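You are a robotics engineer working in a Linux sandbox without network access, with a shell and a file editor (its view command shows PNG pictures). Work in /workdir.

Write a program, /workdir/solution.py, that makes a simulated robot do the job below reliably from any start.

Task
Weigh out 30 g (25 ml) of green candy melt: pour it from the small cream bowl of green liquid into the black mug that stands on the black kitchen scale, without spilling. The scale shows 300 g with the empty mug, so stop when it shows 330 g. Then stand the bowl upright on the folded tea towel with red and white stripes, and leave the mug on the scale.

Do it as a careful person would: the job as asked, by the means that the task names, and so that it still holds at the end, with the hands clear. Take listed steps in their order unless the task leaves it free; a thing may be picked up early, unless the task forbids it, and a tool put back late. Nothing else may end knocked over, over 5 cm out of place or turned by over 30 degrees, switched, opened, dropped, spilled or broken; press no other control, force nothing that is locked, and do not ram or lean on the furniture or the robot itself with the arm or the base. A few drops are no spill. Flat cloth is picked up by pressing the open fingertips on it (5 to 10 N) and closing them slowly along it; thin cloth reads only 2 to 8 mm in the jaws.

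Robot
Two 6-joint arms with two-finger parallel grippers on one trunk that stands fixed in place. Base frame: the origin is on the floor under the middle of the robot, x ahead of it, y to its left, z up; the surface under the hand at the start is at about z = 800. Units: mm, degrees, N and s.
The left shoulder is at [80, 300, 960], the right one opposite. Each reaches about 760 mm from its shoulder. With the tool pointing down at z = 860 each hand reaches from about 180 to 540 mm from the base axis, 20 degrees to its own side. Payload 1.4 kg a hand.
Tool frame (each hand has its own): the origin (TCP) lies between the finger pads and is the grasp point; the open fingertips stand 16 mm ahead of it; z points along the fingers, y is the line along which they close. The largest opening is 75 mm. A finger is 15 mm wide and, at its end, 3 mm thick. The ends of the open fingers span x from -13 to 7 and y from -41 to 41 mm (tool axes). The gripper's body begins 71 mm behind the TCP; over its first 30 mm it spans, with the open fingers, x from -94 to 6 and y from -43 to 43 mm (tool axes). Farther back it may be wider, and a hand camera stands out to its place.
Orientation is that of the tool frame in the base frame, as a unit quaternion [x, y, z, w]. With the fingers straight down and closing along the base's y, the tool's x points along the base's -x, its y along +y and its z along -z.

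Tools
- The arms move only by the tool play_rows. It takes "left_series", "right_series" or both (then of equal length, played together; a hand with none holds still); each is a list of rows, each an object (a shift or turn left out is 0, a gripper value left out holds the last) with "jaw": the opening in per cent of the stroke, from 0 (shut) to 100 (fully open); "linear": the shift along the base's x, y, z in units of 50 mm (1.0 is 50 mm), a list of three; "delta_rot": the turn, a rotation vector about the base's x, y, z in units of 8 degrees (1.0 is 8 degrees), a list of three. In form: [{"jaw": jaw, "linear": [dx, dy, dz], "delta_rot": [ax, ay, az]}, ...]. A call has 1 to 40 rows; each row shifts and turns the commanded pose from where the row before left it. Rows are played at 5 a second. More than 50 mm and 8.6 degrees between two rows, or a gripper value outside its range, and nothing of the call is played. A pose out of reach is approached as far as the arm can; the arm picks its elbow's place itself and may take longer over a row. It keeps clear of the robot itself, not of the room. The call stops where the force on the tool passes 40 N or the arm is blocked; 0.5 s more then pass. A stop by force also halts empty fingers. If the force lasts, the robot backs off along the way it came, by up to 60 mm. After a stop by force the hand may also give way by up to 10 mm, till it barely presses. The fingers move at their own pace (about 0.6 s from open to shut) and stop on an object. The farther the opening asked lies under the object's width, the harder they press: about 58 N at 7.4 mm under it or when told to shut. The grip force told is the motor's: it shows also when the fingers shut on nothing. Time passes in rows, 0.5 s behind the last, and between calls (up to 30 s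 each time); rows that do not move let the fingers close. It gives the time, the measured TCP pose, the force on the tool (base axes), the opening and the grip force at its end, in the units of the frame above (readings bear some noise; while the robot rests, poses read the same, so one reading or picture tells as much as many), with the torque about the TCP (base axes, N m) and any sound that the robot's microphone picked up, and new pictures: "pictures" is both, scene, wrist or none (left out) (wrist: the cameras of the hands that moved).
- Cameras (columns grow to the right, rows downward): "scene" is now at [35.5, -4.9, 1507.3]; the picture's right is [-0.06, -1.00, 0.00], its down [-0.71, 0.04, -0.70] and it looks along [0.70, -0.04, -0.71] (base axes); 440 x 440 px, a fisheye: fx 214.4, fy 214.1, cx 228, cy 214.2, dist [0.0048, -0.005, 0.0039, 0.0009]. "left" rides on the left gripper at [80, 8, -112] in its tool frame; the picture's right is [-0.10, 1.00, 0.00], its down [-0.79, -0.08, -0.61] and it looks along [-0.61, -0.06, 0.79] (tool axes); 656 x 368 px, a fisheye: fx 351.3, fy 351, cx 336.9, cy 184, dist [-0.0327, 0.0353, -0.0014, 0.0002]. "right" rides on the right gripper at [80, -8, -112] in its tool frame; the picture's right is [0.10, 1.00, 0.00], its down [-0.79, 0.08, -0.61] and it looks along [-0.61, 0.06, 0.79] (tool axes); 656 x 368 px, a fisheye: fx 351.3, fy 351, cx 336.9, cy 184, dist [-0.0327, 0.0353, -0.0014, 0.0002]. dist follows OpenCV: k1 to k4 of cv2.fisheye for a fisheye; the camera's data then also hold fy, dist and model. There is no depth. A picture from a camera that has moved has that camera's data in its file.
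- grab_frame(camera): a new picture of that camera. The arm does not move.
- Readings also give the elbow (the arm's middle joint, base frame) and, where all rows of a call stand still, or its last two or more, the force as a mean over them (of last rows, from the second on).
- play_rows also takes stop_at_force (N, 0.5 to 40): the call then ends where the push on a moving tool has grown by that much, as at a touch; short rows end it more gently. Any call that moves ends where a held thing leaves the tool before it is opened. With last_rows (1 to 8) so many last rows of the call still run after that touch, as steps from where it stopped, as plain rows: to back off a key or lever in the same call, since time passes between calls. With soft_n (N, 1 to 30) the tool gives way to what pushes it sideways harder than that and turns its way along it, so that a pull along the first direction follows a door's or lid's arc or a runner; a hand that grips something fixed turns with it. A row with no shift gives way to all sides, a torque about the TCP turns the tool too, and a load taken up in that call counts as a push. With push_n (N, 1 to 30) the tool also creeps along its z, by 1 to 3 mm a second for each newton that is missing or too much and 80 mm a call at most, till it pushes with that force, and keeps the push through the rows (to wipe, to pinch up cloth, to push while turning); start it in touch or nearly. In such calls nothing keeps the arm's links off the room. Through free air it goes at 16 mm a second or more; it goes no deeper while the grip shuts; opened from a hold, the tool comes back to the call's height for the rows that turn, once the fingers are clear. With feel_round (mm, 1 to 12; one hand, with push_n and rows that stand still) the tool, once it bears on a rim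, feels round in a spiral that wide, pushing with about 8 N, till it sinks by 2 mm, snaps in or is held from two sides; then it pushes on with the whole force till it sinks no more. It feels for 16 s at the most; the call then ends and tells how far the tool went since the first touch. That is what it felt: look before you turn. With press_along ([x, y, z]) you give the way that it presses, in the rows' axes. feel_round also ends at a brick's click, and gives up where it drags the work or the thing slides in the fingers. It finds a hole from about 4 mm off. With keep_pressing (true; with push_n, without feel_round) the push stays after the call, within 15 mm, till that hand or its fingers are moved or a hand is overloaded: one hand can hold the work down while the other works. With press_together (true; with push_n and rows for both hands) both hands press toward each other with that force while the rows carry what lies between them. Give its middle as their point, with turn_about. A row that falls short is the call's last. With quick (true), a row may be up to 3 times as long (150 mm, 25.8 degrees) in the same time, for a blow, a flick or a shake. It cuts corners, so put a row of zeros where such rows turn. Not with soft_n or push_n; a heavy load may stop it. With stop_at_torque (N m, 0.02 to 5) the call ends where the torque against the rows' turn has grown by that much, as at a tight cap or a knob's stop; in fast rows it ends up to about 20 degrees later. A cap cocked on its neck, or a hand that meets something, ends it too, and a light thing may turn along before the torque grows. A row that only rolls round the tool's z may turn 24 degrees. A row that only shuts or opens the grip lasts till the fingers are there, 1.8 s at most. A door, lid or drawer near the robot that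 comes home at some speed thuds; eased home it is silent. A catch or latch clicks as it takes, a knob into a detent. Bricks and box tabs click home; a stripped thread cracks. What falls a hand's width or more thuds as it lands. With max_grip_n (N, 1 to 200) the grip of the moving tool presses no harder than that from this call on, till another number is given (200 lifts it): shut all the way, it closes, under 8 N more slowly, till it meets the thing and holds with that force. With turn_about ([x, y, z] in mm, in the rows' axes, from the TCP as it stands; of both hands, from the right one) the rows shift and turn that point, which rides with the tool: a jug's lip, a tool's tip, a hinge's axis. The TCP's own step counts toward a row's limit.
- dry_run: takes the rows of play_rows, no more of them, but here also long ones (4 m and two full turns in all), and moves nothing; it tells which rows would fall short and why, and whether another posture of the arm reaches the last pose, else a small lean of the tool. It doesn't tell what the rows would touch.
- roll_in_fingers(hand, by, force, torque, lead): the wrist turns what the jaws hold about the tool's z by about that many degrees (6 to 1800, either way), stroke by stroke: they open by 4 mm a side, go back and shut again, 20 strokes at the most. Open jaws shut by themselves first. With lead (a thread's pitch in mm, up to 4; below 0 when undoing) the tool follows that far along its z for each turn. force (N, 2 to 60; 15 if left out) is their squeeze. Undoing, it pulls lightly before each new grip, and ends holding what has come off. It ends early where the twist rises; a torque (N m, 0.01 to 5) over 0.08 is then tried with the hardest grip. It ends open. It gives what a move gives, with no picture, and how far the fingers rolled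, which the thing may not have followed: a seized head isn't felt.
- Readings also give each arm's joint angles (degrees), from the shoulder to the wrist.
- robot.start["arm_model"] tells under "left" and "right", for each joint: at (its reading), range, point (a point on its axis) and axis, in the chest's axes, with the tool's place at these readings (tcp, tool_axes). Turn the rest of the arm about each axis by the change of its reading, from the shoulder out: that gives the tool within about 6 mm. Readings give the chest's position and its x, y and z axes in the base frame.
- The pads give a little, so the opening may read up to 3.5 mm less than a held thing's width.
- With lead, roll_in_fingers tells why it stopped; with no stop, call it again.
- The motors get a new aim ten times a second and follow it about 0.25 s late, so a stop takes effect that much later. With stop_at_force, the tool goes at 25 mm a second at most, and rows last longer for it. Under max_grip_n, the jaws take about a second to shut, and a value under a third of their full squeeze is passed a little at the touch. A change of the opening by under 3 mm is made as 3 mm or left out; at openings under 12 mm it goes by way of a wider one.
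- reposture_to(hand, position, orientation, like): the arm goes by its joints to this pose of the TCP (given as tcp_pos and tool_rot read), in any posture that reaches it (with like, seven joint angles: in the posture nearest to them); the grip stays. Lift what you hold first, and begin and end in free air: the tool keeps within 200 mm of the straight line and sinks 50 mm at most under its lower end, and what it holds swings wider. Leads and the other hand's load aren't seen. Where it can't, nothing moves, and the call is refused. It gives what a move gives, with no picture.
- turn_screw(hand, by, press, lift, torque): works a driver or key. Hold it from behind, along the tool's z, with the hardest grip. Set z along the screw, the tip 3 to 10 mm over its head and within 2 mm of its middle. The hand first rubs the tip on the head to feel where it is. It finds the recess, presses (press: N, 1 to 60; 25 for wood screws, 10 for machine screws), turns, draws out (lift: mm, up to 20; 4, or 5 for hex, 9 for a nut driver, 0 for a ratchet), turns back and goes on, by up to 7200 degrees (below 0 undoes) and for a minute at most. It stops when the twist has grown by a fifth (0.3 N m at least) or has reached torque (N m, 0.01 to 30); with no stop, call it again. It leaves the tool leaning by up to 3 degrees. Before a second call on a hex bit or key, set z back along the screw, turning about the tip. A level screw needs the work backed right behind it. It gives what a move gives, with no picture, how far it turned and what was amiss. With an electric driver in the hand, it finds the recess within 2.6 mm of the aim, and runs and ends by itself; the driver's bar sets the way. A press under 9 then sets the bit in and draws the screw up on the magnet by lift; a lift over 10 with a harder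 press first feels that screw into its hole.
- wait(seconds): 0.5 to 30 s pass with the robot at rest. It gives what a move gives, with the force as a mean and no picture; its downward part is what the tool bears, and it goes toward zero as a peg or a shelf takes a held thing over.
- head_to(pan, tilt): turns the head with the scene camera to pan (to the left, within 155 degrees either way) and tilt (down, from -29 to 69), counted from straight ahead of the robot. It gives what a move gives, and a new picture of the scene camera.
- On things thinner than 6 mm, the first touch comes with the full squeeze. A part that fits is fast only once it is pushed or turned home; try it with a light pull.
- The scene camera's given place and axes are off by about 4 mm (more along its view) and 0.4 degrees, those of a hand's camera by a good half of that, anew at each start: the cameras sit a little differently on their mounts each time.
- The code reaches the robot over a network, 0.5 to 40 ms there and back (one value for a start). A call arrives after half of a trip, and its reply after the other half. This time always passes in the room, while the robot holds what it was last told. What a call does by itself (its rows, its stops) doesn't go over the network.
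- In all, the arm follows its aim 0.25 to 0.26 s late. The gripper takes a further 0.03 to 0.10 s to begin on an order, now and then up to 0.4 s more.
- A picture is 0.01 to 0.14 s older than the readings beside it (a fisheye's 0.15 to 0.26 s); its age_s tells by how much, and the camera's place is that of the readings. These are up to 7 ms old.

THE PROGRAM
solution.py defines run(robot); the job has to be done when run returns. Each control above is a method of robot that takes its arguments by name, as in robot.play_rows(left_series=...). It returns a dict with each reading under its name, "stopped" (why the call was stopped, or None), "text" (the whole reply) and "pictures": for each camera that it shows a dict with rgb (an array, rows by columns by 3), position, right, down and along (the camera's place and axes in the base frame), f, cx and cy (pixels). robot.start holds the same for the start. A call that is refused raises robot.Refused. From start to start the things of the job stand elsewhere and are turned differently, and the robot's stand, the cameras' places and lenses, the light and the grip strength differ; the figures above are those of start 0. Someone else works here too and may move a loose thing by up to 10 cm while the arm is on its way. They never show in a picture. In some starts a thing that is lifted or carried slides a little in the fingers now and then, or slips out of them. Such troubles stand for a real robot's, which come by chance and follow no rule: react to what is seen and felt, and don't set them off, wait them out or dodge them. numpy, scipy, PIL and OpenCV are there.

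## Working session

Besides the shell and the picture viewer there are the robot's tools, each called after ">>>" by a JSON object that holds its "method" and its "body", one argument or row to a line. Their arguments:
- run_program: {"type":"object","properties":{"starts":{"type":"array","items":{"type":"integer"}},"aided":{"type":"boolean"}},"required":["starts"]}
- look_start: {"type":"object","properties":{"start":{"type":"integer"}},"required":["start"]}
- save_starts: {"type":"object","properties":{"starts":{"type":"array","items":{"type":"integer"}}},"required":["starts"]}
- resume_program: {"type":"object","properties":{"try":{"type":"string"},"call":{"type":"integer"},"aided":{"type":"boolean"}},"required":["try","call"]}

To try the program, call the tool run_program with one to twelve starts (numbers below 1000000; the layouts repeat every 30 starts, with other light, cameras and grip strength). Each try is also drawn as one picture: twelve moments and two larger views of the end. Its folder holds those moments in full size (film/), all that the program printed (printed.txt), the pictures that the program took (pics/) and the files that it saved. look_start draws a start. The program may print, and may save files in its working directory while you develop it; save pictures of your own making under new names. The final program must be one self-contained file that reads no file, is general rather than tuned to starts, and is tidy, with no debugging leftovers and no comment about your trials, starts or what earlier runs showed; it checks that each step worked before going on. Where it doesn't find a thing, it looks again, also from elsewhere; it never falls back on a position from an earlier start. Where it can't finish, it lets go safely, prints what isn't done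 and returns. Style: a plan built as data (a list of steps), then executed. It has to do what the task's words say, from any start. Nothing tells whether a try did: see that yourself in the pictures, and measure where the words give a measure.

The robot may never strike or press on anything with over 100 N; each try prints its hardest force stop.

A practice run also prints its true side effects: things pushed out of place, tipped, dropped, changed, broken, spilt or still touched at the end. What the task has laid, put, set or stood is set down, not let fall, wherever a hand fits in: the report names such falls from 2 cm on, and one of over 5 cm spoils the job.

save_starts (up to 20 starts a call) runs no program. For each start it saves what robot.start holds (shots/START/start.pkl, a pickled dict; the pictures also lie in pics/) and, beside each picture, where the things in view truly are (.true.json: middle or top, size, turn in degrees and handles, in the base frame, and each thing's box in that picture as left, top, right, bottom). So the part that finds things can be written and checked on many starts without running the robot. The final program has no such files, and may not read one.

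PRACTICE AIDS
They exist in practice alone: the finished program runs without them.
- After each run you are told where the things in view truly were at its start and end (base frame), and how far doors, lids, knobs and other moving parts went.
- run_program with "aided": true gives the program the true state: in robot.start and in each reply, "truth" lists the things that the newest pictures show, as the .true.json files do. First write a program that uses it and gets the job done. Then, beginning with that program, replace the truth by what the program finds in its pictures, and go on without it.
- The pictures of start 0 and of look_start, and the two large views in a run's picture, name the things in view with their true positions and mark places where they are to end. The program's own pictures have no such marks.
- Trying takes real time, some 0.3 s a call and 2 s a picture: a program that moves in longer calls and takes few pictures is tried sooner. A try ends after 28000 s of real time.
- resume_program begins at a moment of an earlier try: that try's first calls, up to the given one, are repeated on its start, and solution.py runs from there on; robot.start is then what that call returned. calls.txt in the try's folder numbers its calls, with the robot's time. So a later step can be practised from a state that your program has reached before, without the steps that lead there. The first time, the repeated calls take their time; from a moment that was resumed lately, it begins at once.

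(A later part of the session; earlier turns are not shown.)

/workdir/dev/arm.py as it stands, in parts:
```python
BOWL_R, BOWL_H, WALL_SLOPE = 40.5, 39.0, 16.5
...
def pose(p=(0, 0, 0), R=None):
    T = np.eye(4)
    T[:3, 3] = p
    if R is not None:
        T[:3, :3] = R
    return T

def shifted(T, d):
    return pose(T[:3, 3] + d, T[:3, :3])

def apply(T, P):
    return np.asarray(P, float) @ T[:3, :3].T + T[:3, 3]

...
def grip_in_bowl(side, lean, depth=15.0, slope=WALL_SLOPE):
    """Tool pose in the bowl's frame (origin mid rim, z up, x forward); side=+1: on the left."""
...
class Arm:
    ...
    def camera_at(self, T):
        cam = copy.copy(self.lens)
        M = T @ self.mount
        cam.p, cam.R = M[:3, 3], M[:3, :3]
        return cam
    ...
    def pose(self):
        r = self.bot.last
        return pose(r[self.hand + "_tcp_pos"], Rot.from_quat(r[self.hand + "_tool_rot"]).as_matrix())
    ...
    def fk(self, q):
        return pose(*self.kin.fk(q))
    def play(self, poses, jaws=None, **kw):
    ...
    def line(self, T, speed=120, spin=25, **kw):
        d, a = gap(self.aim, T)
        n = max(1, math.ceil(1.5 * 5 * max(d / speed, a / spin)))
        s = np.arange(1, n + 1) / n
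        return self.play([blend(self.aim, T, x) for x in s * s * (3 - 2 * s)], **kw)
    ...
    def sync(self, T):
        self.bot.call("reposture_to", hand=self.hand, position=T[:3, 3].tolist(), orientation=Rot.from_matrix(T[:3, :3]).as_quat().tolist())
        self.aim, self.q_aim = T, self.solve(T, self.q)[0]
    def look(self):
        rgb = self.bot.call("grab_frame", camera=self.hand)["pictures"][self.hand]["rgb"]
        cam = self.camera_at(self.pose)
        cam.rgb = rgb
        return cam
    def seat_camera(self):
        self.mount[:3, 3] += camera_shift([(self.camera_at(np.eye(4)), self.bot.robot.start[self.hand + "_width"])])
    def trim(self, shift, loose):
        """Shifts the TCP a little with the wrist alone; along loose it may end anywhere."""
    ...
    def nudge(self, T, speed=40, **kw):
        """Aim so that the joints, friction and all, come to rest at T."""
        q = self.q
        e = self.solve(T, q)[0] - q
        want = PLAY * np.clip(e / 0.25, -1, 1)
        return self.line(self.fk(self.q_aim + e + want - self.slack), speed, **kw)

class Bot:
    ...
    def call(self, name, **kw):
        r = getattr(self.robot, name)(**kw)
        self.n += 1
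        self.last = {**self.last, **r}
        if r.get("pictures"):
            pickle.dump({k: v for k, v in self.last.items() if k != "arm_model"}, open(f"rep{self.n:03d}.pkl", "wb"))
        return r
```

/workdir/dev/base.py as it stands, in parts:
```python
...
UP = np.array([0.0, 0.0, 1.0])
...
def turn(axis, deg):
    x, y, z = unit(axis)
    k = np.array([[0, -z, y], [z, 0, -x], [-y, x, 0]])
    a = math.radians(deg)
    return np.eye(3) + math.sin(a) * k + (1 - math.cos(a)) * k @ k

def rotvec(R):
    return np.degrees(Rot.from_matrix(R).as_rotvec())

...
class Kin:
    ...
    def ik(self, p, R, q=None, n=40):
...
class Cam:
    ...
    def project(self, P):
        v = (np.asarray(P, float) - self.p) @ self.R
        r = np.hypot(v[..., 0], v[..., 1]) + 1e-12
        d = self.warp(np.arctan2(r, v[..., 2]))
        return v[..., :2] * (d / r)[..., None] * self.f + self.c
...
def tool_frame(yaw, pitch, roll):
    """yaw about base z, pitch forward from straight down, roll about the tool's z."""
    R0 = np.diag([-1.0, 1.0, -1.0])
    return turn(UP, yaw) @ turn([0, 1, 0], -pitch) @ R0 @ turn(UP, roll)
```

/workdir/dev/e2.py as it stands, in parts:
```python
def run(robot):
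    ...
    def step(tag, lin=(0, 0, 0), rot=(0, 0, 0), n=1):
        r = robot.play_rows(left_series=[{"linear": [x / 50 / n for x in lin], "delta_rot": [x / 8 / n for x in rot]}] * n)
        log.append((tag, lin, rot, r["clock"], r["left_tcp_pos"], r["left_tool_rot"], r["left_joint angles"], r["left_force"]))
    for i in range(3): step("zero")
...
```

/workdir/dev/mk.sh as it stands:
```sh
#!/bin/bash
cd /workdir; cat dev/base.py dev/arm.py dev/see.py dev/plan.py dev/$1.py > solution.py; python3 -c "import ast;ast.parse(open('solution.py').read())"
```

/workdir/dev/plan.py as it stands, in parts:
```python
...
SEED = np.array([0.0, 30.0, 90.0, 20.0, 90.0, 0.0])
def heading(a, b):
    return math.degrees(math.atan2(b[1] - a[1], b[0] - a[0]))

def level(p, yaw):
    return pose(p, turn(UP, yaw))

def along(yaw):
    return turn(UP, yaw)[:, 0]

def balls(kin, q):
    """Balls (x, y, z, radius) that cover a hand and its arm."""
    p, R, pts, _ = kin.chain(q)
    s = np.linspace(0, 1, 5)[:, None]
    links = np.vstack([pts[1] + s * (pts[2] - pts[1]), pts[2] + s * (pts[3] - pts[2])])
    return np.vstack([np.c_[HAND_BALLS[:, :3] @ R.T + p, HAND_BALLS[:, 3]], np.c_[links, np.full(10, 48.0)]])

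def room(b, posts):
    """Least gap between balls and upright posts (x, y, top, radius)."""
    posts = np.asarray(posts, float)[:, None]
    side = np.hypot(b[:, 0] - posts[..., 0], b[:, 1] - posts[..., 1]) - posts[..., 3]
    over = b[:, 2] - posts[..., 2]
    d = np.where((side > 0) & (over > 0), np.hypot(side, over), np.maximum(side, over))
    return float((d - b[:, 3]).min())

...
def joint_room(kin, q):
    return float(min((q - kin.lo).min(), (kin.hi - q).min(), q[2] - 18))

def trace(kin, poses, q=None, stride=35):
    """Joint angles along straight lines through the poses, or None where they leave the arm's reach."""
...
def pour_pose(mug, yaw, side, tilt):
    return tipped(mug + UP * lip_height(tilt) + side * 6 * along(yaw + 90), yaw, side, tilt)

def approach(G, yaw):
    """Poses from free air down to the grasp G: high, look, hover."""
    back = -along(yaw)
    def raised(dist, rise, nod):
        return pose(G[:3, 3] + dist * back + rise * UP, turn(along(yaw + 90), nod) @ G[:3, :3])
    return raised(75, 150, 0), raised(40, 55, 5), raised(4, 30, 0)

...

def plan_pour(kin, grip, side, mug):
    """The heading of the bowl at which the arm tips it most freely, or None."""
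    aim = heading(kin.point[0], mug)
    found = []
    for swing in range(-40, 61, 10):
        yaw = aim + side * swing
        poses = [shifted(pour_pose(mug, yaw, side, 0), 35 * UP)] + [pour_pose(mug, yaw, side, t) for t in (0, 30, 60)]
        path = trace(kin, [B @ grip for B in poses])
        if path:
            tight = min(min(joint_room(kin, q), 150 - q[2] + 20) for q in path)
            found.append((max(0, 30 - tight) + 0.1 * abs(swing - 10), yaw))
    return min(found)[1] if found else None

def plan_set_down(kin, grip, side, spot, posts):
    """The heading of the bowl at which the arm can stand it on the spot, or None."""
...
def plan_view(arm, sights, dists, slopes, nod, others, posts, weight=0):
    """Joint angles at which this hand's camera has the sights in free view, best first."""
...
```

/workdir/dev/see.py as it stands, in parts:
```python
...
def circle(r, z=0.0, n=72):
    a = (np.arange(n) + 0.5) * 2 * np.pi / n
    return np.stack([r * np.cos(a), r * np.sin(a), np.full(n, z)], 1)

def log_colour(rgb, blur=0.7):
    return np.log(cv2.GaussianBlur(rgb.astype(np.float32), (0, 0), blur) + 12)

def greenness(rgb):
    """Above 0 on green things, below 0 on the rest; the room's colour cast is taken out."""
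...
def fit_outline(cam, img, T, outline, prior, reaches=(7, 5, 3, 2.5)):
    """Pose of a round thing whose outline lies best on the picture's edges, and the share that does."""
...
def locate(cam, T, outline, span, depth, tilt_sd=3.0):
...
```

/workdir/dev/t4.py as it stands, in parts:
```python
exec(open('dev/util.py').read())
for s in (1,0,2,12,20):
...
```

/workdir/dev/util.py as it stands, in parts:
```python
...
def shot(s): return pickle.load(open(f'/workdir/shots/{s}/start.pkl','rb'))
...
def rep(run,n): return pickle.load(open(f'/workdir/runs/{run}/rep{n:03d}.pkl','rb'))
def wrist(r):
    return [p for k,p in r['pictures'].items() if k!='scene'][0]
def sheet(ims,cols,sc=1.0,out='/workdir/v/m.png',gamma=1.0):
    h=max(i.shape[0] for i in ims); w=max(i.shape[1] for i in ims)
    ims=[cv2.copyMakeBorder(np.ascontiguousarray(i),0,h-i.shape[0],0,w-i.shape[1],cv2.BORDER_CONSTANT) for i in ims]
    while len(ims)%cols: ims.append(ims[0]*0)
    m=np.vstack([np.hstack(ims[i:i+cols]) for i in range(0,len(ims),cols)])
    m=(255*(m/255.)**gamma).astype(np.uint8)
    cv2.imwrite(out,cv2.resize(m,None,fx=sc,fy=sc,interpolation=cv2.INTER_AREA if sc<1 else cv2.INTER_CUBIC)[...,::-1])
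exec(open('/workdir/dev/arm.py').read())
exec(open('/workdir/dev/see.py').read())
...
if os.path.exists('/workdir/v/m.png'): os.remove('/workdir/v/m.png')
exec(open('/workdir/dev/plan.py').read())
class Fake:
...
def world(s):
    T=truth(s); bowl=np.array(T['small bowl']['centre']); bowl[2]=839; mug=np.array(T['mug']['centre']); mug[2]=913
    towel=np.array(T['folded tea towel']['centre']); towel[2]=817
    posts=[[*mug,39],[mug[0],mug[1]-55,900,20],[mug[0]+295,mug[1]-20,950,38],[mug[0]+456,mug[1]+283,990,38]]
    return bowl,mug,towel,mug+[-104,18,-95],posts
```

View /workdir/v/m.png

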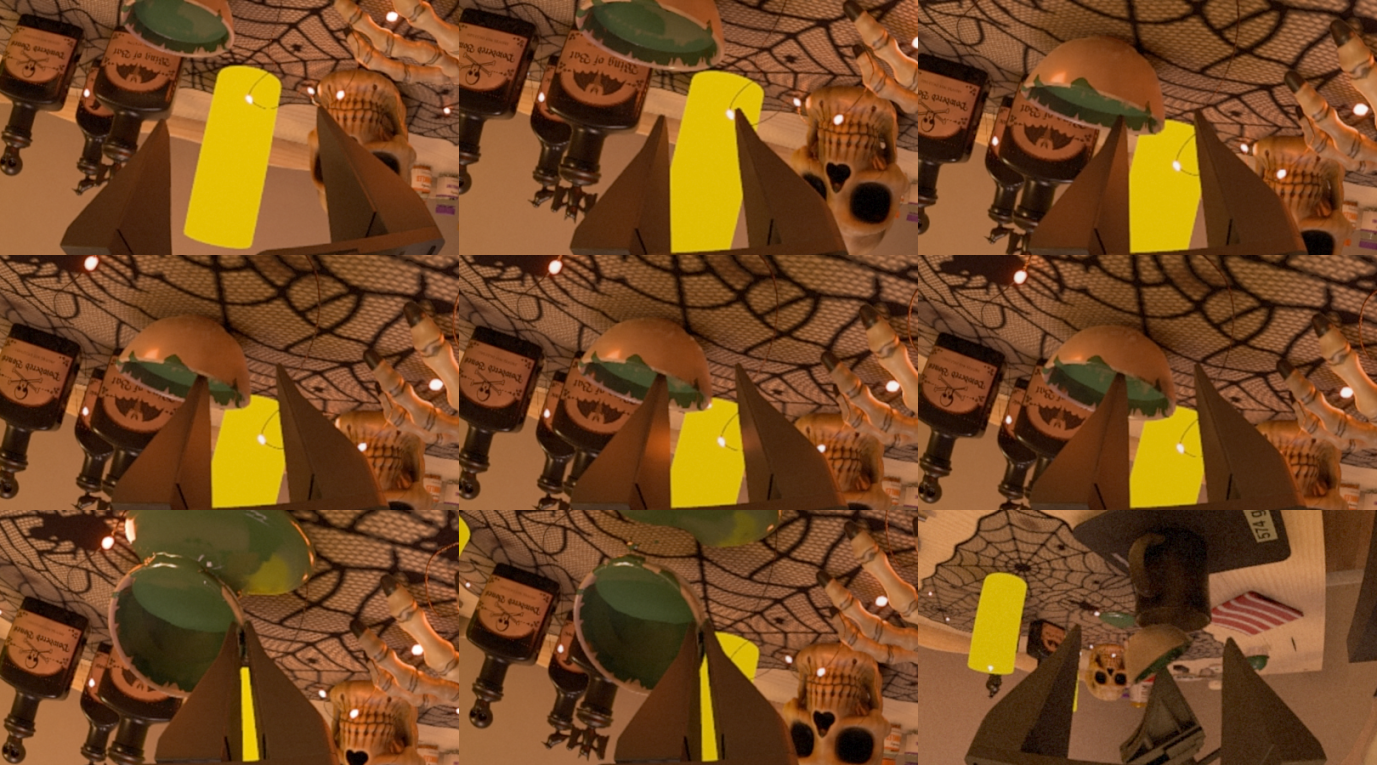

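```bash
cd /workdir; cat > dev/t3.py <<'EOF'
exec(open('dev/util.py').read())
for run in ('006_start1','008_start1'):
    for n in (10,12,14):
        r=rep(run,n); p=wrist(r)
        print(run,n,r['clock'],r['left_tcp_pos'],r['left_tool_rot'],r['left_joint angles'],p['position'],p.get('age_s'),r['left_width'])
EOF
python3 dev/t3.py; sed -n 8,16p runs/008_start1/calls.txt | cut -c1-250
```

```text
006_start1 10 16.4 [661.6, 99.5, 908.7] [-0.125, 0.92, -0.085, 0.362] [18.8, 58.5, 0.0, 42.2, 36.3, 99.2, 30.7] [526.3  91.7 936.5] 0.251 74.9
006_start1 12 19.5 [684.4, 89.4, 856.3] [-0.119, 0.917, -0.082, 0.373] [19.2, 68.8, 0.0, 34.6, 32.5, 99.9, 30.0] [548.6  82.3 881.2] 0.239 33.6
006_start1 14 21.8 [693.9, 86.5, 833.9] [-0.123, 0.913, -0.095, 0.378] [18.9, 72.4, 0.0, 33.3, 29.0, 98.9, 30.6] [557.8  80.  856.7] 0.235 33.6
008_start1 10 18.7 [663.8, 101.0, 910.6] [-0.123, 0.92, -0.086, 0.361] [18.6, 59.5, 0.0, 39.9, 37.7, 98.9, 30.3] [528.6  93.6 938.6] 0.25 74.9
008_start1 12 21.7 [694.6, 85.5, 864.3] [-0.127, 0.913, -0.091, 0.378] [19.2, 76.4, 0.0, 18.3, 40.4, 99.7, 30.9] [558.5  77.8 887.3] 0.241 33.6
008_start1 14 23.1 [689.7, 83.8, 847.8] [-0.13, 0.918, -0.099, 0.362] [19.0, 75.0, 0.0, 24.1, 37.4, 98.2, 31.9] [555.1  77.1 876.2] 0.235 33.6
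8 16.8 s play_rows
9 18.7 s play_rows
10 18.7 s grab_frame
11 21.7 s play_rows
12 21.7 s grab_frame
13 23.1 s play_rows
14 23.1 s grab_frame
15 25.1 s play_rows
16 25.2 s grab_frame
```

```bash
cd /workdir; cat > solution.py <<'EOF'
import pickle
def run(robot):
    out=[]
    for i in range(4):
        r=robot.grab_frame(camera="left"); out.append(r)
        print(r["clock"], r["left_tcp_pos"], r["left_joint angles"], r["pictures"]["left"].get("age_s"))
        robot.wait(seconds=0.5)
    pickle.dump([r["pictures"]["left"]["rgb"] for r in out],open("o.pkl","wb"))
EOF
```

```text
(no output)
```

>>> {"method": "resume_program", "body": {
  "try": "008_start1",
  "call": 11
}}

```text
start 1: the program crashed; ended at 22 s after 1 calls; force stops 0; side effects: none; picture: runs/009_start1/film.png
truly, at the start (base frame, mm): small bowl middle [710.0, 47.0, 820.0], turned 106.0 degrees; mug middle [403.0, -168.0, 865.0], turned -90.0 degrees; folded tea towel middle [381.0, 138.0, 808.0], turned -150.0 degrees; right eye of the bomb middle [424.0, 393.0, 866.0], turned -136.0 degrees; left eye of the bomb middle [422.0, 411.0, 866.0], turned -99.0 degrees; chocolate bomb with eyes middle [426.0, 403.0, 833.0], turned -110.0 degrees; paper case of the bomb with eyes middle [425.0, 400.0, 814.0], turned -90.0 degrees; food brush middle [315.0, 400.0, 803.0], turned -90.0 degrees; kitchen scale tare button middle [299.0, -205.0, 819.0], slid to -0.0 (shut 0.0, open 2.0); kitchen scale middle [385.0, -150.0, 809.0], turned -90.0 degrees; round-tip piping bag middle [519.0, -488.0, 820.0]; grass piping nozzle middle [601.0, -394.0, 814.0], turned -177.0 degrees; skeleton hand ornament middle [648.0, 218.0, 821.0], turned -90.0 degrees; grass-tip piping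 bag middle [602.0, -488.0, 821.0]; short flameless candle middle [698.0, -188.0, 875.0], turned -50.0 degrees; remote off button middle [566.0, 570.0, 815.0], slid to -0.0 (shut 0.0, open 2.0)
truly, at the end (base frame, mm): small bowl middle [710.0, 47.0, 820.0], turned 106.0 degrees; mug middle [403.0, -168.0, 865.0], turned -90.0 degrees; folded tea towel middle [381.0, 138.0, 808.0], turned -150.0 degrees; string lights middle [761.0, 78.0, 810.0]; lace cloth middle [786.0, 80.0, 800.0], its own corners [[488.0, 480.0, 800.0], [488.0, -320.0, 800.0], [1085.0, -320.0, 800.0], [1085.0, 480.0, 800.0]], 100% lying open; potion bottle middle [809.0, 3.0, 858.0], turned -95.0 degrees; bat stopper middle [809.0, 3.0, 934.0], turned -95.0 degrees; skeleton hand ornament middle [648.0, 218.0, 821.0], turned -90.0 degrees; tall flameless candle middle [859.0, 115.0, 895.0], turned -90.0 degrees; resin skull middle [834.0, 262.0, 875.0], turned -50.0 degrees; potion bottle middle [806.0, -122.0, 864.0], turned -108.0 degrees; skull stopper middle [806.0, -122.0, 945.0], turned -108.0 degrees; potion bottle middle [907.0, -66.0, 869.0], turned -98.0 degrees; kitchen scale tare button middle [299.0, -205.0, 819.0], slid to -0.0 (shut 0.0, open 2.0); short flameless candle middle [698.0, -188.0, 875.0], turned -50.0 degrees; raven stopper middle [907.0, -65.0, 954.0], turned -98.0 degrees
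truly, parts that move: kitchen scale tare button slides from 0 (shut) to 2 (open) mm: -0 at the start, -0 to -0 on the way, -0 at the end; remote off button slides from 0 (shut) to 2 (open) mm: -0 at the start, -0 to -0 on the way, -0 at the end; remote on button slides from 0 (shut) to 2 (open) mm: -0 at the start, -0 to -0 on the way, -0 at the end
Traceback (most recent call last):
  File "solution.py", line 6, in run
    print(r["clock"], r["left_tcp_pos"], r["left_joint angles"], r["pictures"]["left"].get("age_s"))
          ~^^^^^^^^^
KeyError: 'clock'
```

```bash
cd /workdir; cat > solution.py <<'EOF'
import pickle
def run(robot):
    out=[]; w=robot.start; print(w["text"][:1500])
    for i in range(4):
        r=robot.grab_frame(camera="left"); out.append(r)
        print(w["clock"], w["left_tcp_pos"], w["left_joint angles"], r["pictures"]["left"].get("age_s"), r["pictures"]["left"]["position"], list(r))
        w=robot.wait(seconds=0.5)
    pickle.dump([r["pictures"]["left"]["rgb"] for r in out],open("o.pkl","wb"))
EOF
```

```text
(no output)
```

>>> {"method": "resume_program", "body": {
  "try": "008_start1",
  "call": 11
}}

```text
start 1: the program ran to its end; ended at 26 s after 8 calls; force stops 0; side effects: none; picture: runs/010_start1/film.png
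truly, at the start (base frame, mm): small bowl middle [710.0, 47.0, 820.0], turned 106.0 degrees; mug middle [403.0, -168.0, 865.0], turned -90.0 degrees; folded tea towel middle [381.0, 138.0, 808.0], turned -150.0 degrees; right eye of the bomb middle [424.0, 393.0, 866.0], turned -136.0 degrees; left eye of the bomb middle [422.0, 411.0, 866.0], turned -99.0 degrees; chocolate bomb with eyes middle [426.0, 403.0, 833.0], turned -110.0 degrees; paper case of the bomb with eyes middle [425.0, 400.0, 814.0], turned -90.0 degrees; food brush middle [315.0, 400.0, 803.0], turned -90.0 degrees; kitchen scale tare button middle [299.0, -205.0, 819.0], slid to -0.0 (shut 0.0, open 2.0); kitchen scale middle [385.0, -150.0, 809.0], turned -90.0 degrees; round-tip piping bag middle [519.0, -488.0, 820.0]; grass piping nozzle middle [601.0, -394.0, 814.0], turned -177.0 degrees; skeleton hand ornament middle [648.0, 218.0, 821.0], turned -90.0 degrees; grass-tip piping bag middle [602.0, -488.0, 821.0]; short flameless candle middle [698.0, -188.0, 875.0], turned -50.0 degrees; remote off button middle [566.0, 570.0, 815.0], slid to -0.0 (shut 0.0, open 2.0)
truly, at the end (base frame, mm): small bowl middle [710.0, 47.0, 820.0], turned 106.0 degrees; mug middle [403.0, -168.0, 865.0], turned -90.0 degrees; folded tea towel middle [381.0, 138.0, 808.0], turned -150.0 degrees; string lights middle [761.0, 78.0, 810.0]; lace cloth middle [786.0, 80.0, 800.0], its own corners [[488.0, 480.0, 800.0], [488.0, -320.0, 800.0], [1085.0, -320.0, 800.0], [1085.0, 480.0, 800.0]], 100% lying open; potion bottle middle [809.0, 3.0, 858.0], turned -95.0 degrees; skeleton hand ornament middle [648.0, 218.0, 821.0], turned -90.0 degrees; bat stopper middle [809.0, 3.0, 934.0], turned -95.0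 degrees; tall flameless candle middle [859.0, 115.0, 895.0], turned -90.0 degrees; resin skull middle [834.0, 262.0, 875.0], turned -50.0 degrees; potion bottle middle [806.0, -122.0, 864.0], turned -108.0 degrees; skull stopper middle [806.0, -122.0, 945.0], turned -108.0 degrees; potion bottle middle [907.0, -66.0, 869.0], turned -98.0 degrees; kitchen scale tare button middle [299.0, -205.0, 819.0], slid to -0.0 (shut 0.0, open 2.0); short flameless candle middle [698.0, -188.0, 875.0], turned -50.0 degrees; raven stopper middle [907.0, -65.0, 954.0], turned -98.0 degrees
truly, parts that move: kitchen scale tare button slides from 0 (shut) to 2 (open) mm: -0 at the start, -0 to -0 on the way, -0 at the end; remote off button slides from 0 (shut) to 2 (open) mm: -0 at the start, -0 to -0 on the way, -0 at the end
clock: 21.7
left_tcp_pos: [694.5, 85.8, 864.3]
left_tool_rot: [-0.127, 0.913, -0.091, 0.378]
left_force: [2.6, -0.2, 0.1]
left_torque: [0.0, 0.01, -0.05]
left_width: 33.6
left_grasp_force: 0.0
left_joint angles: [19.2, 76.4, 0.0, 18.3, 40.4, 99.7, 30.9]
left_elbow: [321.1, 209.0, 1022.1]
right_tcp_pos: [300.8, -400.8, 999.4]
right_tool_rot: [0.131, 0.984, -0.018, 0.122]
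right_force: [1.7, -1.3, 0.5]
right_torque: [-0.01, 0.06, -0.08]
right_width: 74.9
right_grasp_force: 0.1
right_joint angles: [-22.6, -5.8, 0.0, 104.9, 66.8, 88.4, -7.1]
right_elbow: [54.0, -297.0, 1223.0]
left joints allow a turn about the tool's z of: [0.0, -80.0]
chest position: [-0.1, 0.1, 960.1]
chest axes: [[1.0, 0.0, 0.0], [0.0, 1.0, 0.0], [0.0, 0.0, 1.0]]
head pan, tilt: [0.1, 50.0]
21.7 [694.5, 85.8, 864.3] [19.2, 76.4, 0.0, 18.3, 40.4, 99.7, 30.9] 0.241 [558.5  77.5 887.6] ['stopped', 'text', 'taken', 'pictures']
22.7 [694.9, 85.5, 865.0] [19.2, 76.4, 0.0, 18.1, 40.4, 99.7, 30.9] 0.237 [559.   77.3 887.9] ['stopped', 'text', 'taken', 'pictures']
23.8 [694.8, 85.5, 864.9] [19.2, 76.4, 0.0, 18.1, 40.4, 99.7, 30.9] 0.233 [558.9  77.3 887.8] ['stopped', 'text', 'taken', 'pictures']
24.9 [694.7, 85.5, 864.8] [19.2, 76.4, 0.0, 18.1, 40.4, 99.7, 30.9] 0.229 [558.9  77.3 887.7] ['stopped', 'text', 'taken', 'pictures']
```

```bash
cd /workdir; d=$(ls -d runs/* | tail -1); python3 -c "
exec(open('dev/util.py').read())
sheet([i[:300,60:600] for i in pickle.load(open('$d/o.pkl','rb'))[:3]],3,.7,gamma=.7)"
```

```text
(no output)
```

View /workdir/v/m.png

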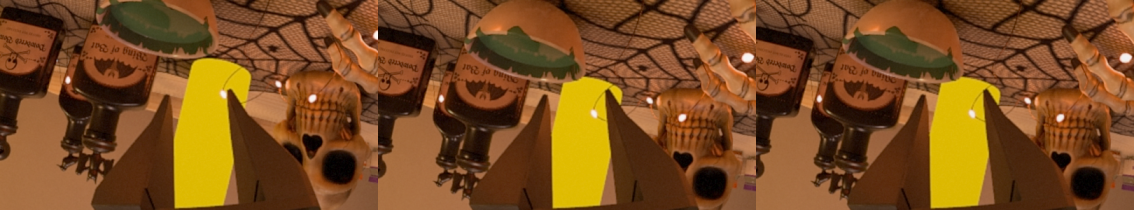

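```bash
cd /workdir; cat > dev/t4.py <<'EOF'
exec(open('dev/util.py').read())
for s in range(30):
    st=shot(s); b=Bot(Fake(st)); bowl,mug,towel,disp,posts=world(s)
    out=[]
    for h,a in b.arm.items():
        aim=heading(a.kin.point[0],bowl); side=1 if h=='left' else -1
        best=None
        for lean in range(38,72,2):
            for swing in (0,10,20,30,40):
                G=level(bowl+8*UP,aim+side*swing)@grip_in_bowl(side,lean)
                q,e=a.kin.ik(G[:3,3],G[:3,:3],SEED,60)
                if e<.5 and q[2]>36 and joint_room(a.kin,q)>5 and (best is None or q[2]>best[2][2]):
                    G=shifted(G,-8*UP); bl=balls(a.kin,a.kin.ik(G[:3,3],G[:3,:3],q)[0])
                    best=(lean,swing,q,round((bl[:,2]-bl[:,3]).min()),round(room(bl,posts)))
            if best: break
        out.append((h[0],)+(best[:2]+best[3:] if best else ()))
    print(s,bowl[:2],out)
EOF
python3 dev/t4.py
```

```text
0 [723.   9.] [('l', 58, 30, 808, 97), ('r', 62, 30, 798, 44)]
1 [710.  47.] [('l', 48, 30, 822, 106), ('r', 64, 30, 792, 41)]
2 [650. -77.] [('l', 50, 30, 822, 109), ('r', 38, 40, 822, 58)]
3 [691.  -7.] [('l', 50, 30, 822, 121), ('r', 48, 30, 822, 75)]
4 [762. 140.] [('l', 56, 30, 814, 110), ('r',)]
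5 [ 646. -113.] [('l', 56, 30, 814, 103), ('r', 38, 40, 822, 61)]
6 [708. -76.] [('l',), ('r', 44, 40, 822, 65)]
7 [765. 131.] [('l', 58, 30, 808, 109), ('r',)]
8 [619. -37.] [('l', 38, 40, 822, 150), ('r', 38, 40, 822, 82)]
9 [653. -96.] [('l', 54, 30, 819, 110), ('r', 38, 40, 822, 41)]
10 [674. -85.] [('l', 58, 30, 808, 87), ('r', 38, 40, 822, 47)]
11 [690.  28.] [('l', 44, 40, 822, 132), ('r', 52, 30, 822, 62)]
12 [755.  48.] [('l', 66, 30, 787, 118), ('r',)]
13 [691.   8.] [('l', 48, 30, 822, 100), ('r', 50, 30, 822, 40)]
14 [685.  58.] [('l', 38, 40, 822, 123), ('r', 56, 30, 814, 61)]
15 [ 587. -118.] [('l', 40, 40, 822, 105), ('r', 38, 40, 822, 34)]
16 [711. 107.] [('l', 42, 40, 822, 157), ('r',)]
17 [614. -52.] [('l', 38, 40, 822, 136), ('r', 38, 40, 822, 90)]
18 [ 681. -119.] [('l',), ('r', 38, 40, 822, 44)]
19 [ 652. -100.] [('l', 54, 30, 819, 116), ('r', 38, 40, 822, 72)]
20 [741. -69.] [('l',), ('r', 56, 30, 814, 41)]
21 [652. -64.] [('l', 48, 30, 822, 103), ('r', 38, 40, 822, 17)]
22 [612. -50.] [('l', 38, 40, 822, 100), ('r', 38, 40, 822, 55)]
23 [736. 156.] [('l', 46, 40, 822, 136), ('r',)]
24 [707.  62.] [('l', 44, 40, 822, 123), ('r', 68, 30, 782, 26)]
25 [710. -46.] [('l', 64, 30, 792, 105), ('r', 48, 30, 822, 36)]
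26 [595.  45.] [('l', 38, 40, 822, 169), ('r', 38, 40, 822, 109)]
27 [673.  61.] [('l', 38, 40, 822, 135), ('r', 52, 30, 822, 68)]
28 [709. -42.] [('l', 62, 30, 798, 147), ('r', 48, 30, 822, 91)]
29 [667.  72.] [('l', 38, 40, 822, 141), ('r', 54, 30, 819, 70)]
```

```bash
cd /workdir; python3 -c "
exec(open('dev/util.py').read())
ims=[wrist(rep('008_start1',n))['rgb'] for n in (33,87)]
sheet(ims,2,1,gamma=.8)
"
```

```text
(no output)
```

View /workdir/v/m.png

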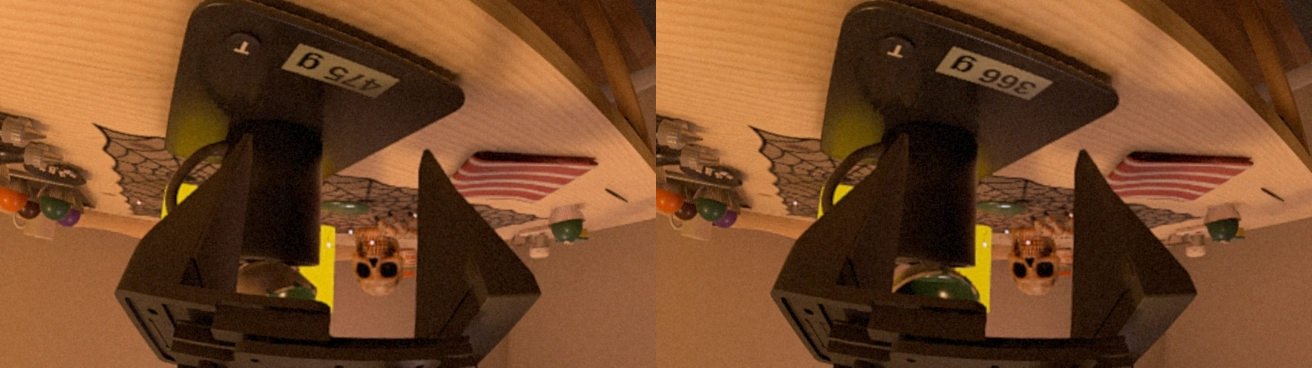

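```bash
cd /workdir; python3 - <<'EOF'
s=open('dev/plan.py').read()
i=s.index("def approach("); j=s.index("def plan_pour(")
s=s[:i]+'''def approach(B, side, lean, aim):
    """Tool poses from free air down to the pinch on the bowl B: high, look, hover, grasp."""
    G = B @ grip_in_bowl(side, lean)
    nod = max(0, lean - 44)
    def raised(back, rise, nod):
        return pose(G[:3, 3] - back * along(aim) + rise * UP, turn(along(aim + 90), nod) @ G[:3, :3])
    return raised(90 + 2.5 * nod, 150, nod), raised(60 + 2.5 * nod, 58, nod), raised(13, 27, 0), G

def plan_grasp(kin, bowl, posts, swings=(20, 30, 40), sag=8):
    """Ways to pinch the rim on the arm's outer side, cheapest first: (cost, lean, yaw)."""
    aim = heading(kin.point[0], bowl)
    side = 1 if kin.point[0, 1] > 0 else -1
    found = []
    for swing, lean in itertools.product(swings, range(38, 63, 2)):
        yaw = aim + side * swing
        poses = approach(level(bowl, yaw), side, lean, aim)
        end = trace(kin, [shifted(poses[-1], sag * UP)])
        if end is None or end[0][2] > 48 and lean > 38:
            continue
        path = trace(kin, [shifted(T, sag * UP) for T in poses])
        if path:
            free = min(room(balls(kin, q) - [0, 0, sag, 0], posts) for q in path)
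            if free > 8:
                cost = 0.4 * lean + 0.6 * max(0, lean - 54) + 0.8 * max(0, 38 - end[0][2]) + 0.3 * max(0, 45 - free)
                found.append((cost + 0.05 * abs(swing - 30), lean, yaw))
    return sorted(found)

'''+s[j:]
open('dev/plan.py','w').write(s)
s=open('dev/arm.py').read()
s=s.replace("""    def look(self):
""","""    def look(self, settle=True):
        if settle:
            self.bot.call("wait", seconds=0.5)
""")
open('dev/arm.py','w').write(s)
EOF
cat > dev/t4.py <<'EOF'
exec(open('dev/util.py').read())
for s in range(30):
    st=shot(s); b=Bot(Fake(st)); bowl,mug,towel,disp,posts=world(s); t=time.time()
    o=sorted(x+(h,) for h,a in b.arm.items() for x in plan_grasp(a.kin,bowl,posts))
    if not o: print(s,'NONE'); continue
    c,lean,yaw,h=o[0]; a=b.arm[h]; side=1 if h=='left' else -1; aim=heading(a.kin.point[0],bowl)
    P=approach(level(bowl,yaw),side,lean,aim); path=trace(a.kin,[shifted(T,8*UP) for T in P])
    print(s,h[0],lean,round((yaw-aim)*side),'q4',round(path[-1][2]),round(min(q[2] for q in path)),'free',round(min(room(balls(a.kin,q),posts) for q in path)),'uv',a.camera_at(P[1]).project(bowl-15*UP).round(),a.camera_at(P[2]).project(bowl-15*UP).round(),round(time.time()-t,1))
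EOF
python3 dev/t4.py
```

```text
0 l 58 30 q4 38 38 free 97 uv [227.  77.] [258.  58.] 0.3
1 l 48 30 q4 39 39 free 106 uv [251.  61.] [263.  71.] 0.3
2 r 38 30 q4 62 62 free 50 uv [407.  69.] [403.  82.] 0.2
3 r 48 30 q4 41 41 free 75 uv [423.  58.] [411.  66.] 0.3
4 l 56 30 q4 38 38 free 110 uv [230.  75.] [258.  62.] 0.3
5 r 38 40 q4 72 72 free 39 uv [423.  60.] [410.  76.] 0.2
6 r 44 30 q4 38 38 free 55 uv [413.  55.] [409.  74.] 0.3
7 l 58 30 q4 37 37 free 109 uv [227.  78.] [258.  61.] 0.3
8 r 38 30 q4 69 69 free 56 uv [409.  67.] [405.  79.] 0.1
9 r 38 40 q4 67 67 free 41 uv [422.  63.] [408.  80.] 0.2
10 r 38 40 q4 54 54 free 47 uv [420.  62.] [405.  80.] 0.2
11 l 44 30 q4 38 38 free 124 uv [263.  52.] [267.  72.] 0.3
12 l 62 30 q4 29 29 free 120 uv [217.  84.] [254.  56.] 0.3
13 l 48 30 q4 41 41 free 100 uv [253.  61.] [266.  70.] 0.3
14 l 38 40 q4 38 38 free 123 uv [253.  62.] [267.  80.] 0.3
15 l 40 30 q4 38 38 free 103 uv [263.  63.] [267.  79.] 0.1
16 l 42 30 q4 39 39 free 150 uv [263.  59.] [267.  77.] 0.2
17 r 38 30 q4 74 74 free 81 uv [407.  66.] [403.  79.] 0.1
18 r 38 40 q4 56 56 free 44 uv [420.  60.] [406.  76.] 0.2
19 r 38 40 q4 68 68 free 45 uv [421.  62.] [406.  79.] 0.2
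20 r 58 40 q4 39 39 free 32 uv [473.  75.] [422.  60.] 0.3
21 l 48 30 q4 41 41 free 103 uv [251.  59.] [264.  67.] 0.2
22 l 38 30 q4 48 48 free 127 uv [265.  66.] [269.  79.] 0.1
23 l 46 30 q4 39 39 free 132 uv [259.  57.] [268.  72.] 0.3
24 l 46 30 q4 41 41 free 117 uv [257.  56.] [266.  70.] 0.3
25 r 48 40 q4 39 39 free 48 uv [438.  55.] [410.  68.] 0.3
26 r 38 30 q4 59 59 free 70 uv [406.  68.] [402.  81.] 0.1
27 l 38 30 q4 45 45 free 127 uv [266.  69.] [270.  82.] 0.2
28 r 48 30 q4 38 38 free 96 uv [423.  60.] [411.  68.] 0.3
29 l 38 30 q4 52 52 free 133 uv [265.  67.] [269.  79.] 0.2
```

```bash
cd /workdir; sed -i 's/raised(60 + 2.5 \* nod, 58, nod)/raised(68 + 2.5 * nod, 52, nod)/' dev/plan.py
cat > dev/e6.py <<'EOF'
import pickle
np.set_printoptions(precision=1, suppress=True, linewidth=160)
def run(robot):
    b = Bot(robot)
    T = {t["name"]: t for t in robot.start["truth"]}
    bowl = np.array(T["small bowl"]["centre"]); bowl[2] = 839
    mug = np.array(T["mug"]["centre"]); mug[2] = 913
    towel = np.array(T["folded tea towel"]["centre"]); towel[2] = 817
    disp = mug + [-104, 18, -95]
    posts = [[*mug, 39], [mug[0], mug[1] - 55, 900, 20], [mug[0] + 295, mug[1] - 20, 950, 38]]
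    def show(a, tgt, tag):
        P = a.pose
        print(tag, b.n, "err", P[:3, 3] - tgt[:3, 3], "lag", (a.q_aim - a.q).round(1), "q4 %.0f" % a.q[2], "F", b.last[a.hand + "_force"], b.last[a.hand + "_width"], b.last["stopped"] or "")
    def tr(name="small bowl"):
        return [list(v for k, v in t.items() if k in ("centre", "yaw", "tilt")) for t in b.last["truth"] if t["name"] == name]
    park = {}
    for h, a in b.arm.items():
        p = a.pose[:3, 3]
        a.line(pose([p[0], p[1], 925], tool_frame(0, 10 if p[0] > 450 else 0, 0)))
        a.line(pose([p[0], p[1], 985], tool_frame(0, 25 if p[0] > 450 else 5, 0)))
        park[h] = pose([300, 400 * np.sign(p[1]), 1000], tool_frame(15 * np.sign(p[1]), 15, 0))
        a.swing(park[h]); a.seat_camera()
    b.call("head_to", pan=0, tilt=50)
    cost, lean, yaw, h = sorted((o + (h,)) for h, a in b.arm.items() for o in plan_grasp(a.kin, bowl, posts))[0]
    a = b.arm[h]; v = b.arm["left" if h == "right" else "right"]; side = 1 if h == "left" else -1
    aim = heading(a.kin.point[0], bowl)
    print(h, side, lean, tr())
    B = level(bowl + 8 * UP, yaw)
    high, look, hover, G = approach(B, side, lean, aim)
    a.swing(high)
    a.line(look)
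    def see(B, span, tag):
        N, s = locate(a.look(), B, bowl_outline, span, span)
        g = grip_in_bowl(side, lean)
        rel = np.linalg.inv(N @ g) @ a.pose
        print(tag, b.n, "bowl", N[:3, 3] - bowl, "tilt", N[:2, 2] * 57.3, "score %.2f" % s, "off", N[:3, :3].T @ (a.pose[:3, 3] - (N @ g)[:3, 3]), rotvec(rel[:3, :3]))
        return N
    B = see(B, 30, "look")
    lean = plan_grasp(a.kin, B[:3, 3], posts, ((yaw - aim) * side,), 0)[0][1]; print("lean", lean)
    g = grip_in_bowl(side, lean)
    t = approach(B, side, lean, aim)[2]
    a.nudge(t, jaws=45); show(a, t, "hover")
    B = see(B, 14, "hover")
    t = shifted(B @ g, 3 * UP)
    a.nudge(t, 25); show(a, t, "down")
    for i in range(7):
        B = see(B, 8, "trim")
        e = (B @ g)[:3, 3] - a.pose[:3, 3]
        l = B[:3, :3].T @ e
        if abs(l[1]) < 1.3 and abs(l[2]) < 1.7 and abs(l[0]) < 5: break
        if abs(l[0] + 0.7 * l[2]) > 4.5:
            a.nudge(B @ g, 15); show(a, B @ g, "nudge")
        else:
            a.trim(e, B[:3, 0])
    before = a.pose
    a.play([a.aim] * 9, jaws=[38, 31, 24, 17, 10, 0, 0, 0, 0]); show(a, B @ g, "shut")
    H = np.linalg.inv(before) @ B
    def held(H, tag):
        cam = a.look(); img = np.dstack([log_colour(cam.rgb), greenness(cam.rgb)]); M0 = a.pose @ H
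        M, s = fit_outline(cam, img, M0, bowl_outline, lambda M: (M[:3, 2] - M0[:3, 2]) * 57.3 / 2, (9, 7, 5, 3, 2.5))
        N = np.linalg.inv(a.pose) @ M
        print(tag, b.n, "score %.2f" % s, "in tool", N[:3, 3], N[:3, 2] * 57.3, "world", apply(M, [0, 0, -19.5]), M[:2, 2] * 57.3, tr())
        return N
    print("before", H[:3, 3], H[:3, 2] * 57.3)
    H = held(H, "held")
    z0 = a.pose[2, 3]; p0 = a.pose[:3, 3]
    a.line(a.fk(a.q_aim + [0, -4.5, -0.5, -1, 0, 0]), 40); print("rise", a.pose[:3, 3] - p0, rotvec(a.pose[:3, :3] @ before[:3, :3].T))
    while a.pose[2, 3] < z0 + 20:
        a.line(a.fk(a.q_aim + [0, -1.5, 0, 0, 0, 0]), 40); print("rise", a.pose[:3, 3] - p0)
    H = held(H, "lift"); g = np.linalg.inv(H); B = a.pose @ H
    a.line(level(B[:3, 3] * [1, 1, 0] + 1010 * UP - 65 * along(aim), yaw) @ g, 60)
    py = plan_pour(a.kin, g, side, mug)
    others = [balls(a.kin, trace(a.kin, [pour_pose(mug, py, side, x) @ g])[0]) for x in (0, 50)]
    ring = circle(BOWL_R, n=8)
    v2 = plan_view(v, np.vstack([disp + 0.7 * ring, mug + 0.9 * ring, mug + 55 * UP]), (270, 300, 330, 360), (15, 20, 25, 30), 3, others, posts)
    print(v2[:1])
    v.swing(v.fk(v2[0][2]), v2[0][2])
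    t = shifted(pour_pose(mug, py, side, 0), 30 * UP) @ g
    a.line(t, 80); show(a, t, "over")
    t = shifted(pour_pose(mug, py, side, 5), 10 * UP) @ g
    a.line(t, 40); show(a, t, "over")
    v.look(); held(H, "over")
    for tilt in range(8, 44, 2):
        t = shifted(pour_pose(mug, py, side, tilt), 10 * UP) @ g
        a.line(t, 40, 5)
        v.look(False); b.call("wait", seconds=1.5); v.look(False)
        print("tilt", tilt, b.n, b.last["clock"], round(math.degrees(math.acos((a.pose @ H)[2, 2])), 1), apply(a.pose @ H, [0, 0, -19.5]), tr())
    b.call("grab_frame", camera="scene")
    held(H, "poured"); print(tr("mug"))
    a.line(shifted(pour_pose(mug, py, side, 0), 30 * UP) @ g, 60, 15)
    v.look()
    v.swing(park[v.hand])
    sy = plan_set_down(a.kin, g, side, towel, posts)
    a.line(level(towel * [1, 1, 0] + 995 * UP, sy) @ g, 80)
    for z in (40, 20, 15, 10, 5, 0, -5, -10):
        t = level(towel + (BOWL_H + z) * UP, sy) @ g
        a.line(t, 50 if z == 40 else 15); show(a, t, "set %d" % z); b.call("grab_frame", camera="scene"); print(tr())
    a.look()
    a.play([a.aim] * 6, jaws=[15, 25, 35, 45, 45, 45])
    a.line(shifted(a.aim, 100 * UP), 50, pictures="both"); print(tr())
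EOF
dev/mk.sh e6
```

```text
(no output)
```

>>> {"method": "run_program", "body": {
  "starts": [1],
  "aided": true
}}

```text
start 1: the program ran to its end; ended at 155 s after 131 calls; force stops 0; side effects: none; picture: runs/011_start1/film.png
truly, at the start (base frame, mm): small bowl middle [710.0, 47.0, 820.0], turned 106.0 degrees; mug middle [403.0, -168.0, 865.0], turned -90.0 degrees; folded tea towel middle [381.0, 138.0, 808.0], turned -150.0 degrees; right eye of the bomb middle [424.0, 393.0, 866.0], turned -136.0 degrees; left eye of the bomb middle [422.0, 411.0, 866.0], turned -99.0 degrees; chocolate bomb with eyes middle [426.0, 403.0, 833.0], turned -110.0 degrees; paper case of the bomb with eyes middle [425.0, 400.0, 814.0], turned -90.0 degrees; food brush middle [315.0, 400.0, 803.0], turned -90.0 degrees; kitchen scale tare button middle [299.0, -205.0, 819.0], slid to -0.0 (shut 0.0, open 2.0); kitchen scale middle [385.0, -150.0, 809.0], turned -90.0 degrees; round-tip piping bag middle [519.0, -488.0, 820.0]; grass piping nozzle middle [601.0, -394.0, 814.0], turned -177.0 degrees; skeleton hand ornament middle [648.0, 218.0, 821.0], turned -90.0 degrees; grass-tip piping bag middle [602.0, -488.0, 821.0]; short flameless candle middle [698.0, -188.0, 875.0], turned -50.0 degrees; remote off button middle [566.0, 570.0, 815.0], slid to -0.0 (shut 0.0, open 2.0)
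truly, at the end (base frame, mm): small bowl middle [385.0, 131.0, 836.0], turned 69.0 degrees; mug middle [403.0, -168.0, 865.0], turned -90.0 degrees; folded tea towel middle [381.0, 138.0, 808.0], turned -150.0 degrees; chocolate bomb with eyes middle [426.0, 403.0, 833.0], turned -110.0 degrees; paper case of the bomb with eyes middle [425.0, 400.0, 814.0], turned -90.0 degrees; food brush middle [315.0, 400.0, 803.0], turned -90.0 degrees; kitchen scale tare button middle [299.0, -205.0, 819.0], slid to -0.0 (shut 0.0, open 2.0); round piping nozzle middle [522.0, -394.0, 814.0], turned -4.0 degrees; skeleton hand ornament middle [648.0, 218.0, 821.0], turned -90.0 degrees; round-tip piping bag middle [519.0, -488.0, 820.0]; kitchen scale middle [385.0, -150.0, 809.0], turned -90.0 degrees; grass piping nozzle middle [601.0, -394.0, 814.0], turned -177.0 degrees; grass-tip piping bag middle [602.0, -488.0, 821.0]; string lights middle [761.0, 78.0, 810.0]; lace cloth middle [786.0, 80.0, 800.0], its own corners [[488.0, 480.0, 800.0], [488.0, -320.0, 800.0], [1085.0, -320.0, 800.0], [1085.0, 480.0, 800.0]], 100% lying open
truly, parts that move: kitchen scale tare button slides from 0 (shut) to 2 (open) mm: -0 at the start, -0 to -0 on the way, -0 at the end; remote off button slides from 0 (shut) to 2 (open) mm: -0 at the start, -0 to -0 on the way, -0 at the end; remote on button slides from 0 (shut) to 2 (open) mm: -0 at the start, -0 to -0 on the way, -0 at the end
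 [ 433.  -124.4  939.2] [[[427.0, -127.0, 936.0], 52.0, 13]]
tilt 16 51 72.8 16.2 [ 432.5 -124.2  939.2] [[[427.0, -126.0, 936.0], 52.0, 15]]
tilt 18 55 76.1 18.4 [ 432.9 -123.4  938.8] [[[427.0, -126.0, 936.0], 52.0, 16]]
tilt 20 59 79.3 20.2 [ 432.6 -124.1  938.9] [[[427.0, -126.0, 936.0], 52.0, 18]]
tilt 22 63 82.5 22.0 [ 433.  -123.8  939. ] [[[427.0, -126.0, 936.0], 52.0, 19]]
tilt 24 67 86.0 24.2 [ 432.9 -123.6  940.2] [[[427.0, -126.0, 937.0], 52.0, 21]]
tilt 26 71 89.2 26.5 [ 433.  -122.8  939.8] [[[427.0, -125.0, 937.0], 52.0, 23]]
tilt 28 75 92.6 28.2 [ 432.6 -123.1  940.2] [[[427.0, -126.0, 937.0], 52.0, 25]]
tilt 30 79 95.8 29.9 [ 432.7 -123.7  942. ] [[[427.0, -126.0, 939.0], 52.0, 26]]
tilt 32 83 99.2 31.9 [ 432.1 -123.7  943. ] [[[427.0, -126.0, 940.0], 52.0, 28]]
tilt 34 87 102.7 33.9 [ 433.  -123.6  945.2] [[[427.0, -126.0, 942.0], 52.0, 30]]
tilt 36 91 105.9 36.1 [ 432.6 -124.   947.3] [[[427.0, -127.0, 944.0], 52.0, 32]]
tilt 38 95 109.1 38.0 [ 432.5 -124.1  948.6] [[[427.0, -127.0, 945.0], 52.0, 34]]
tilt 40 99 112.3 40.0 [ 432.2 -124.6  950.4] [[[427.0, -127.0, 947.0], 52.0, 36]]
tilt 42 103 115.7 42.0 [ 431.8 -125.5  952.1] [[[426.0, -128.0, 949.0], 52.0, 38]]
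poured 106 score 0.59 in tool [  4.8 -36.4  21.7] [-47.9 -20.4 -23.9] world [ 432.  -124.3  945.6] [-19.9 -31.4] [[[426.0, -128.0, 949.0], 52.0, 38]]
[[[403.0, -168.0, 865.0], -90.0, 0]]
set 40 112 err [-1.9  2.7 -2. ] lag [-0.   0.4  0.1 -1.6 -1.   0.8] q4 141 F [-0.3, -0.1, 2.2] 3.5 
[[[374.0, 139.0, 875.0], 59.0, 13]]
set 20 114 err [-1.5  2.6 -2.4] lag [ 0.   0.2  0.2 -1.7 -0.9  0.8] q4 143 F [-0.2, -1.1, 0.4] 3.5 
[[[374.0, 139.0, 855.0], 59.0, 13]]
set 15 116 err [-1.6  2.2 -2.6] lag [-0.1  0.3  0.  -1.4 -1.1  0.7] q4 144 F [-1.1, 0.2, 1.2] 3.5 
[[[374.0, 139.0, 850.0], 59.0, 13]]
set 10 118 err [-1.7  2.8 -2.2] lag [ 0.1  0.3  0.2 -1.8 -0.9  0.8] q4 144 F [0.1, -0.1, 1.3] 3.5 
[[[374.0, 139.0, 845.0], 59.0, 13]]
set 5 120 err [-1.7  2.6 -2.5] lag [-0.   0.3  0.  -1.5 -1.   0.7] q4 145 F [0.1, 0.1, 1.8] 3.5 
[[[374.0, 139.0, 840.0], 59.0, 13]]
set 0 122 err [0.4 0.9 1.7] lag [-0.1  0.6  0.3 -1.1 -0.5  0.4] q4 145 F [-0.1, 1.1, 3.9] 3.5 
[[[377.0, 138.0, 840.0], 59.0, 14]]
set -5 124 err [ 2.6 -0.7  6.3] lag [ 0.   0.8  0.6 -0.7  0.5  0.2] q4 145 F [-0.9, 1.1, 5.4] 3.5 
[[[378.0, 135.0, 840.0], 58.0, 15]]
set -10 126 err [ 3.1 -1.5 10.3] lag [ 0.2  1.3  0.5 -0.3  1.2 -0.2] q4 145 F [-1.2, 0.9, 6.1] 3.5 
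[[[379.0, 135.0, 840.0], 58.0, 16]]
[[[385.0, 131.0, 836.0], 69.0, 0]]
```

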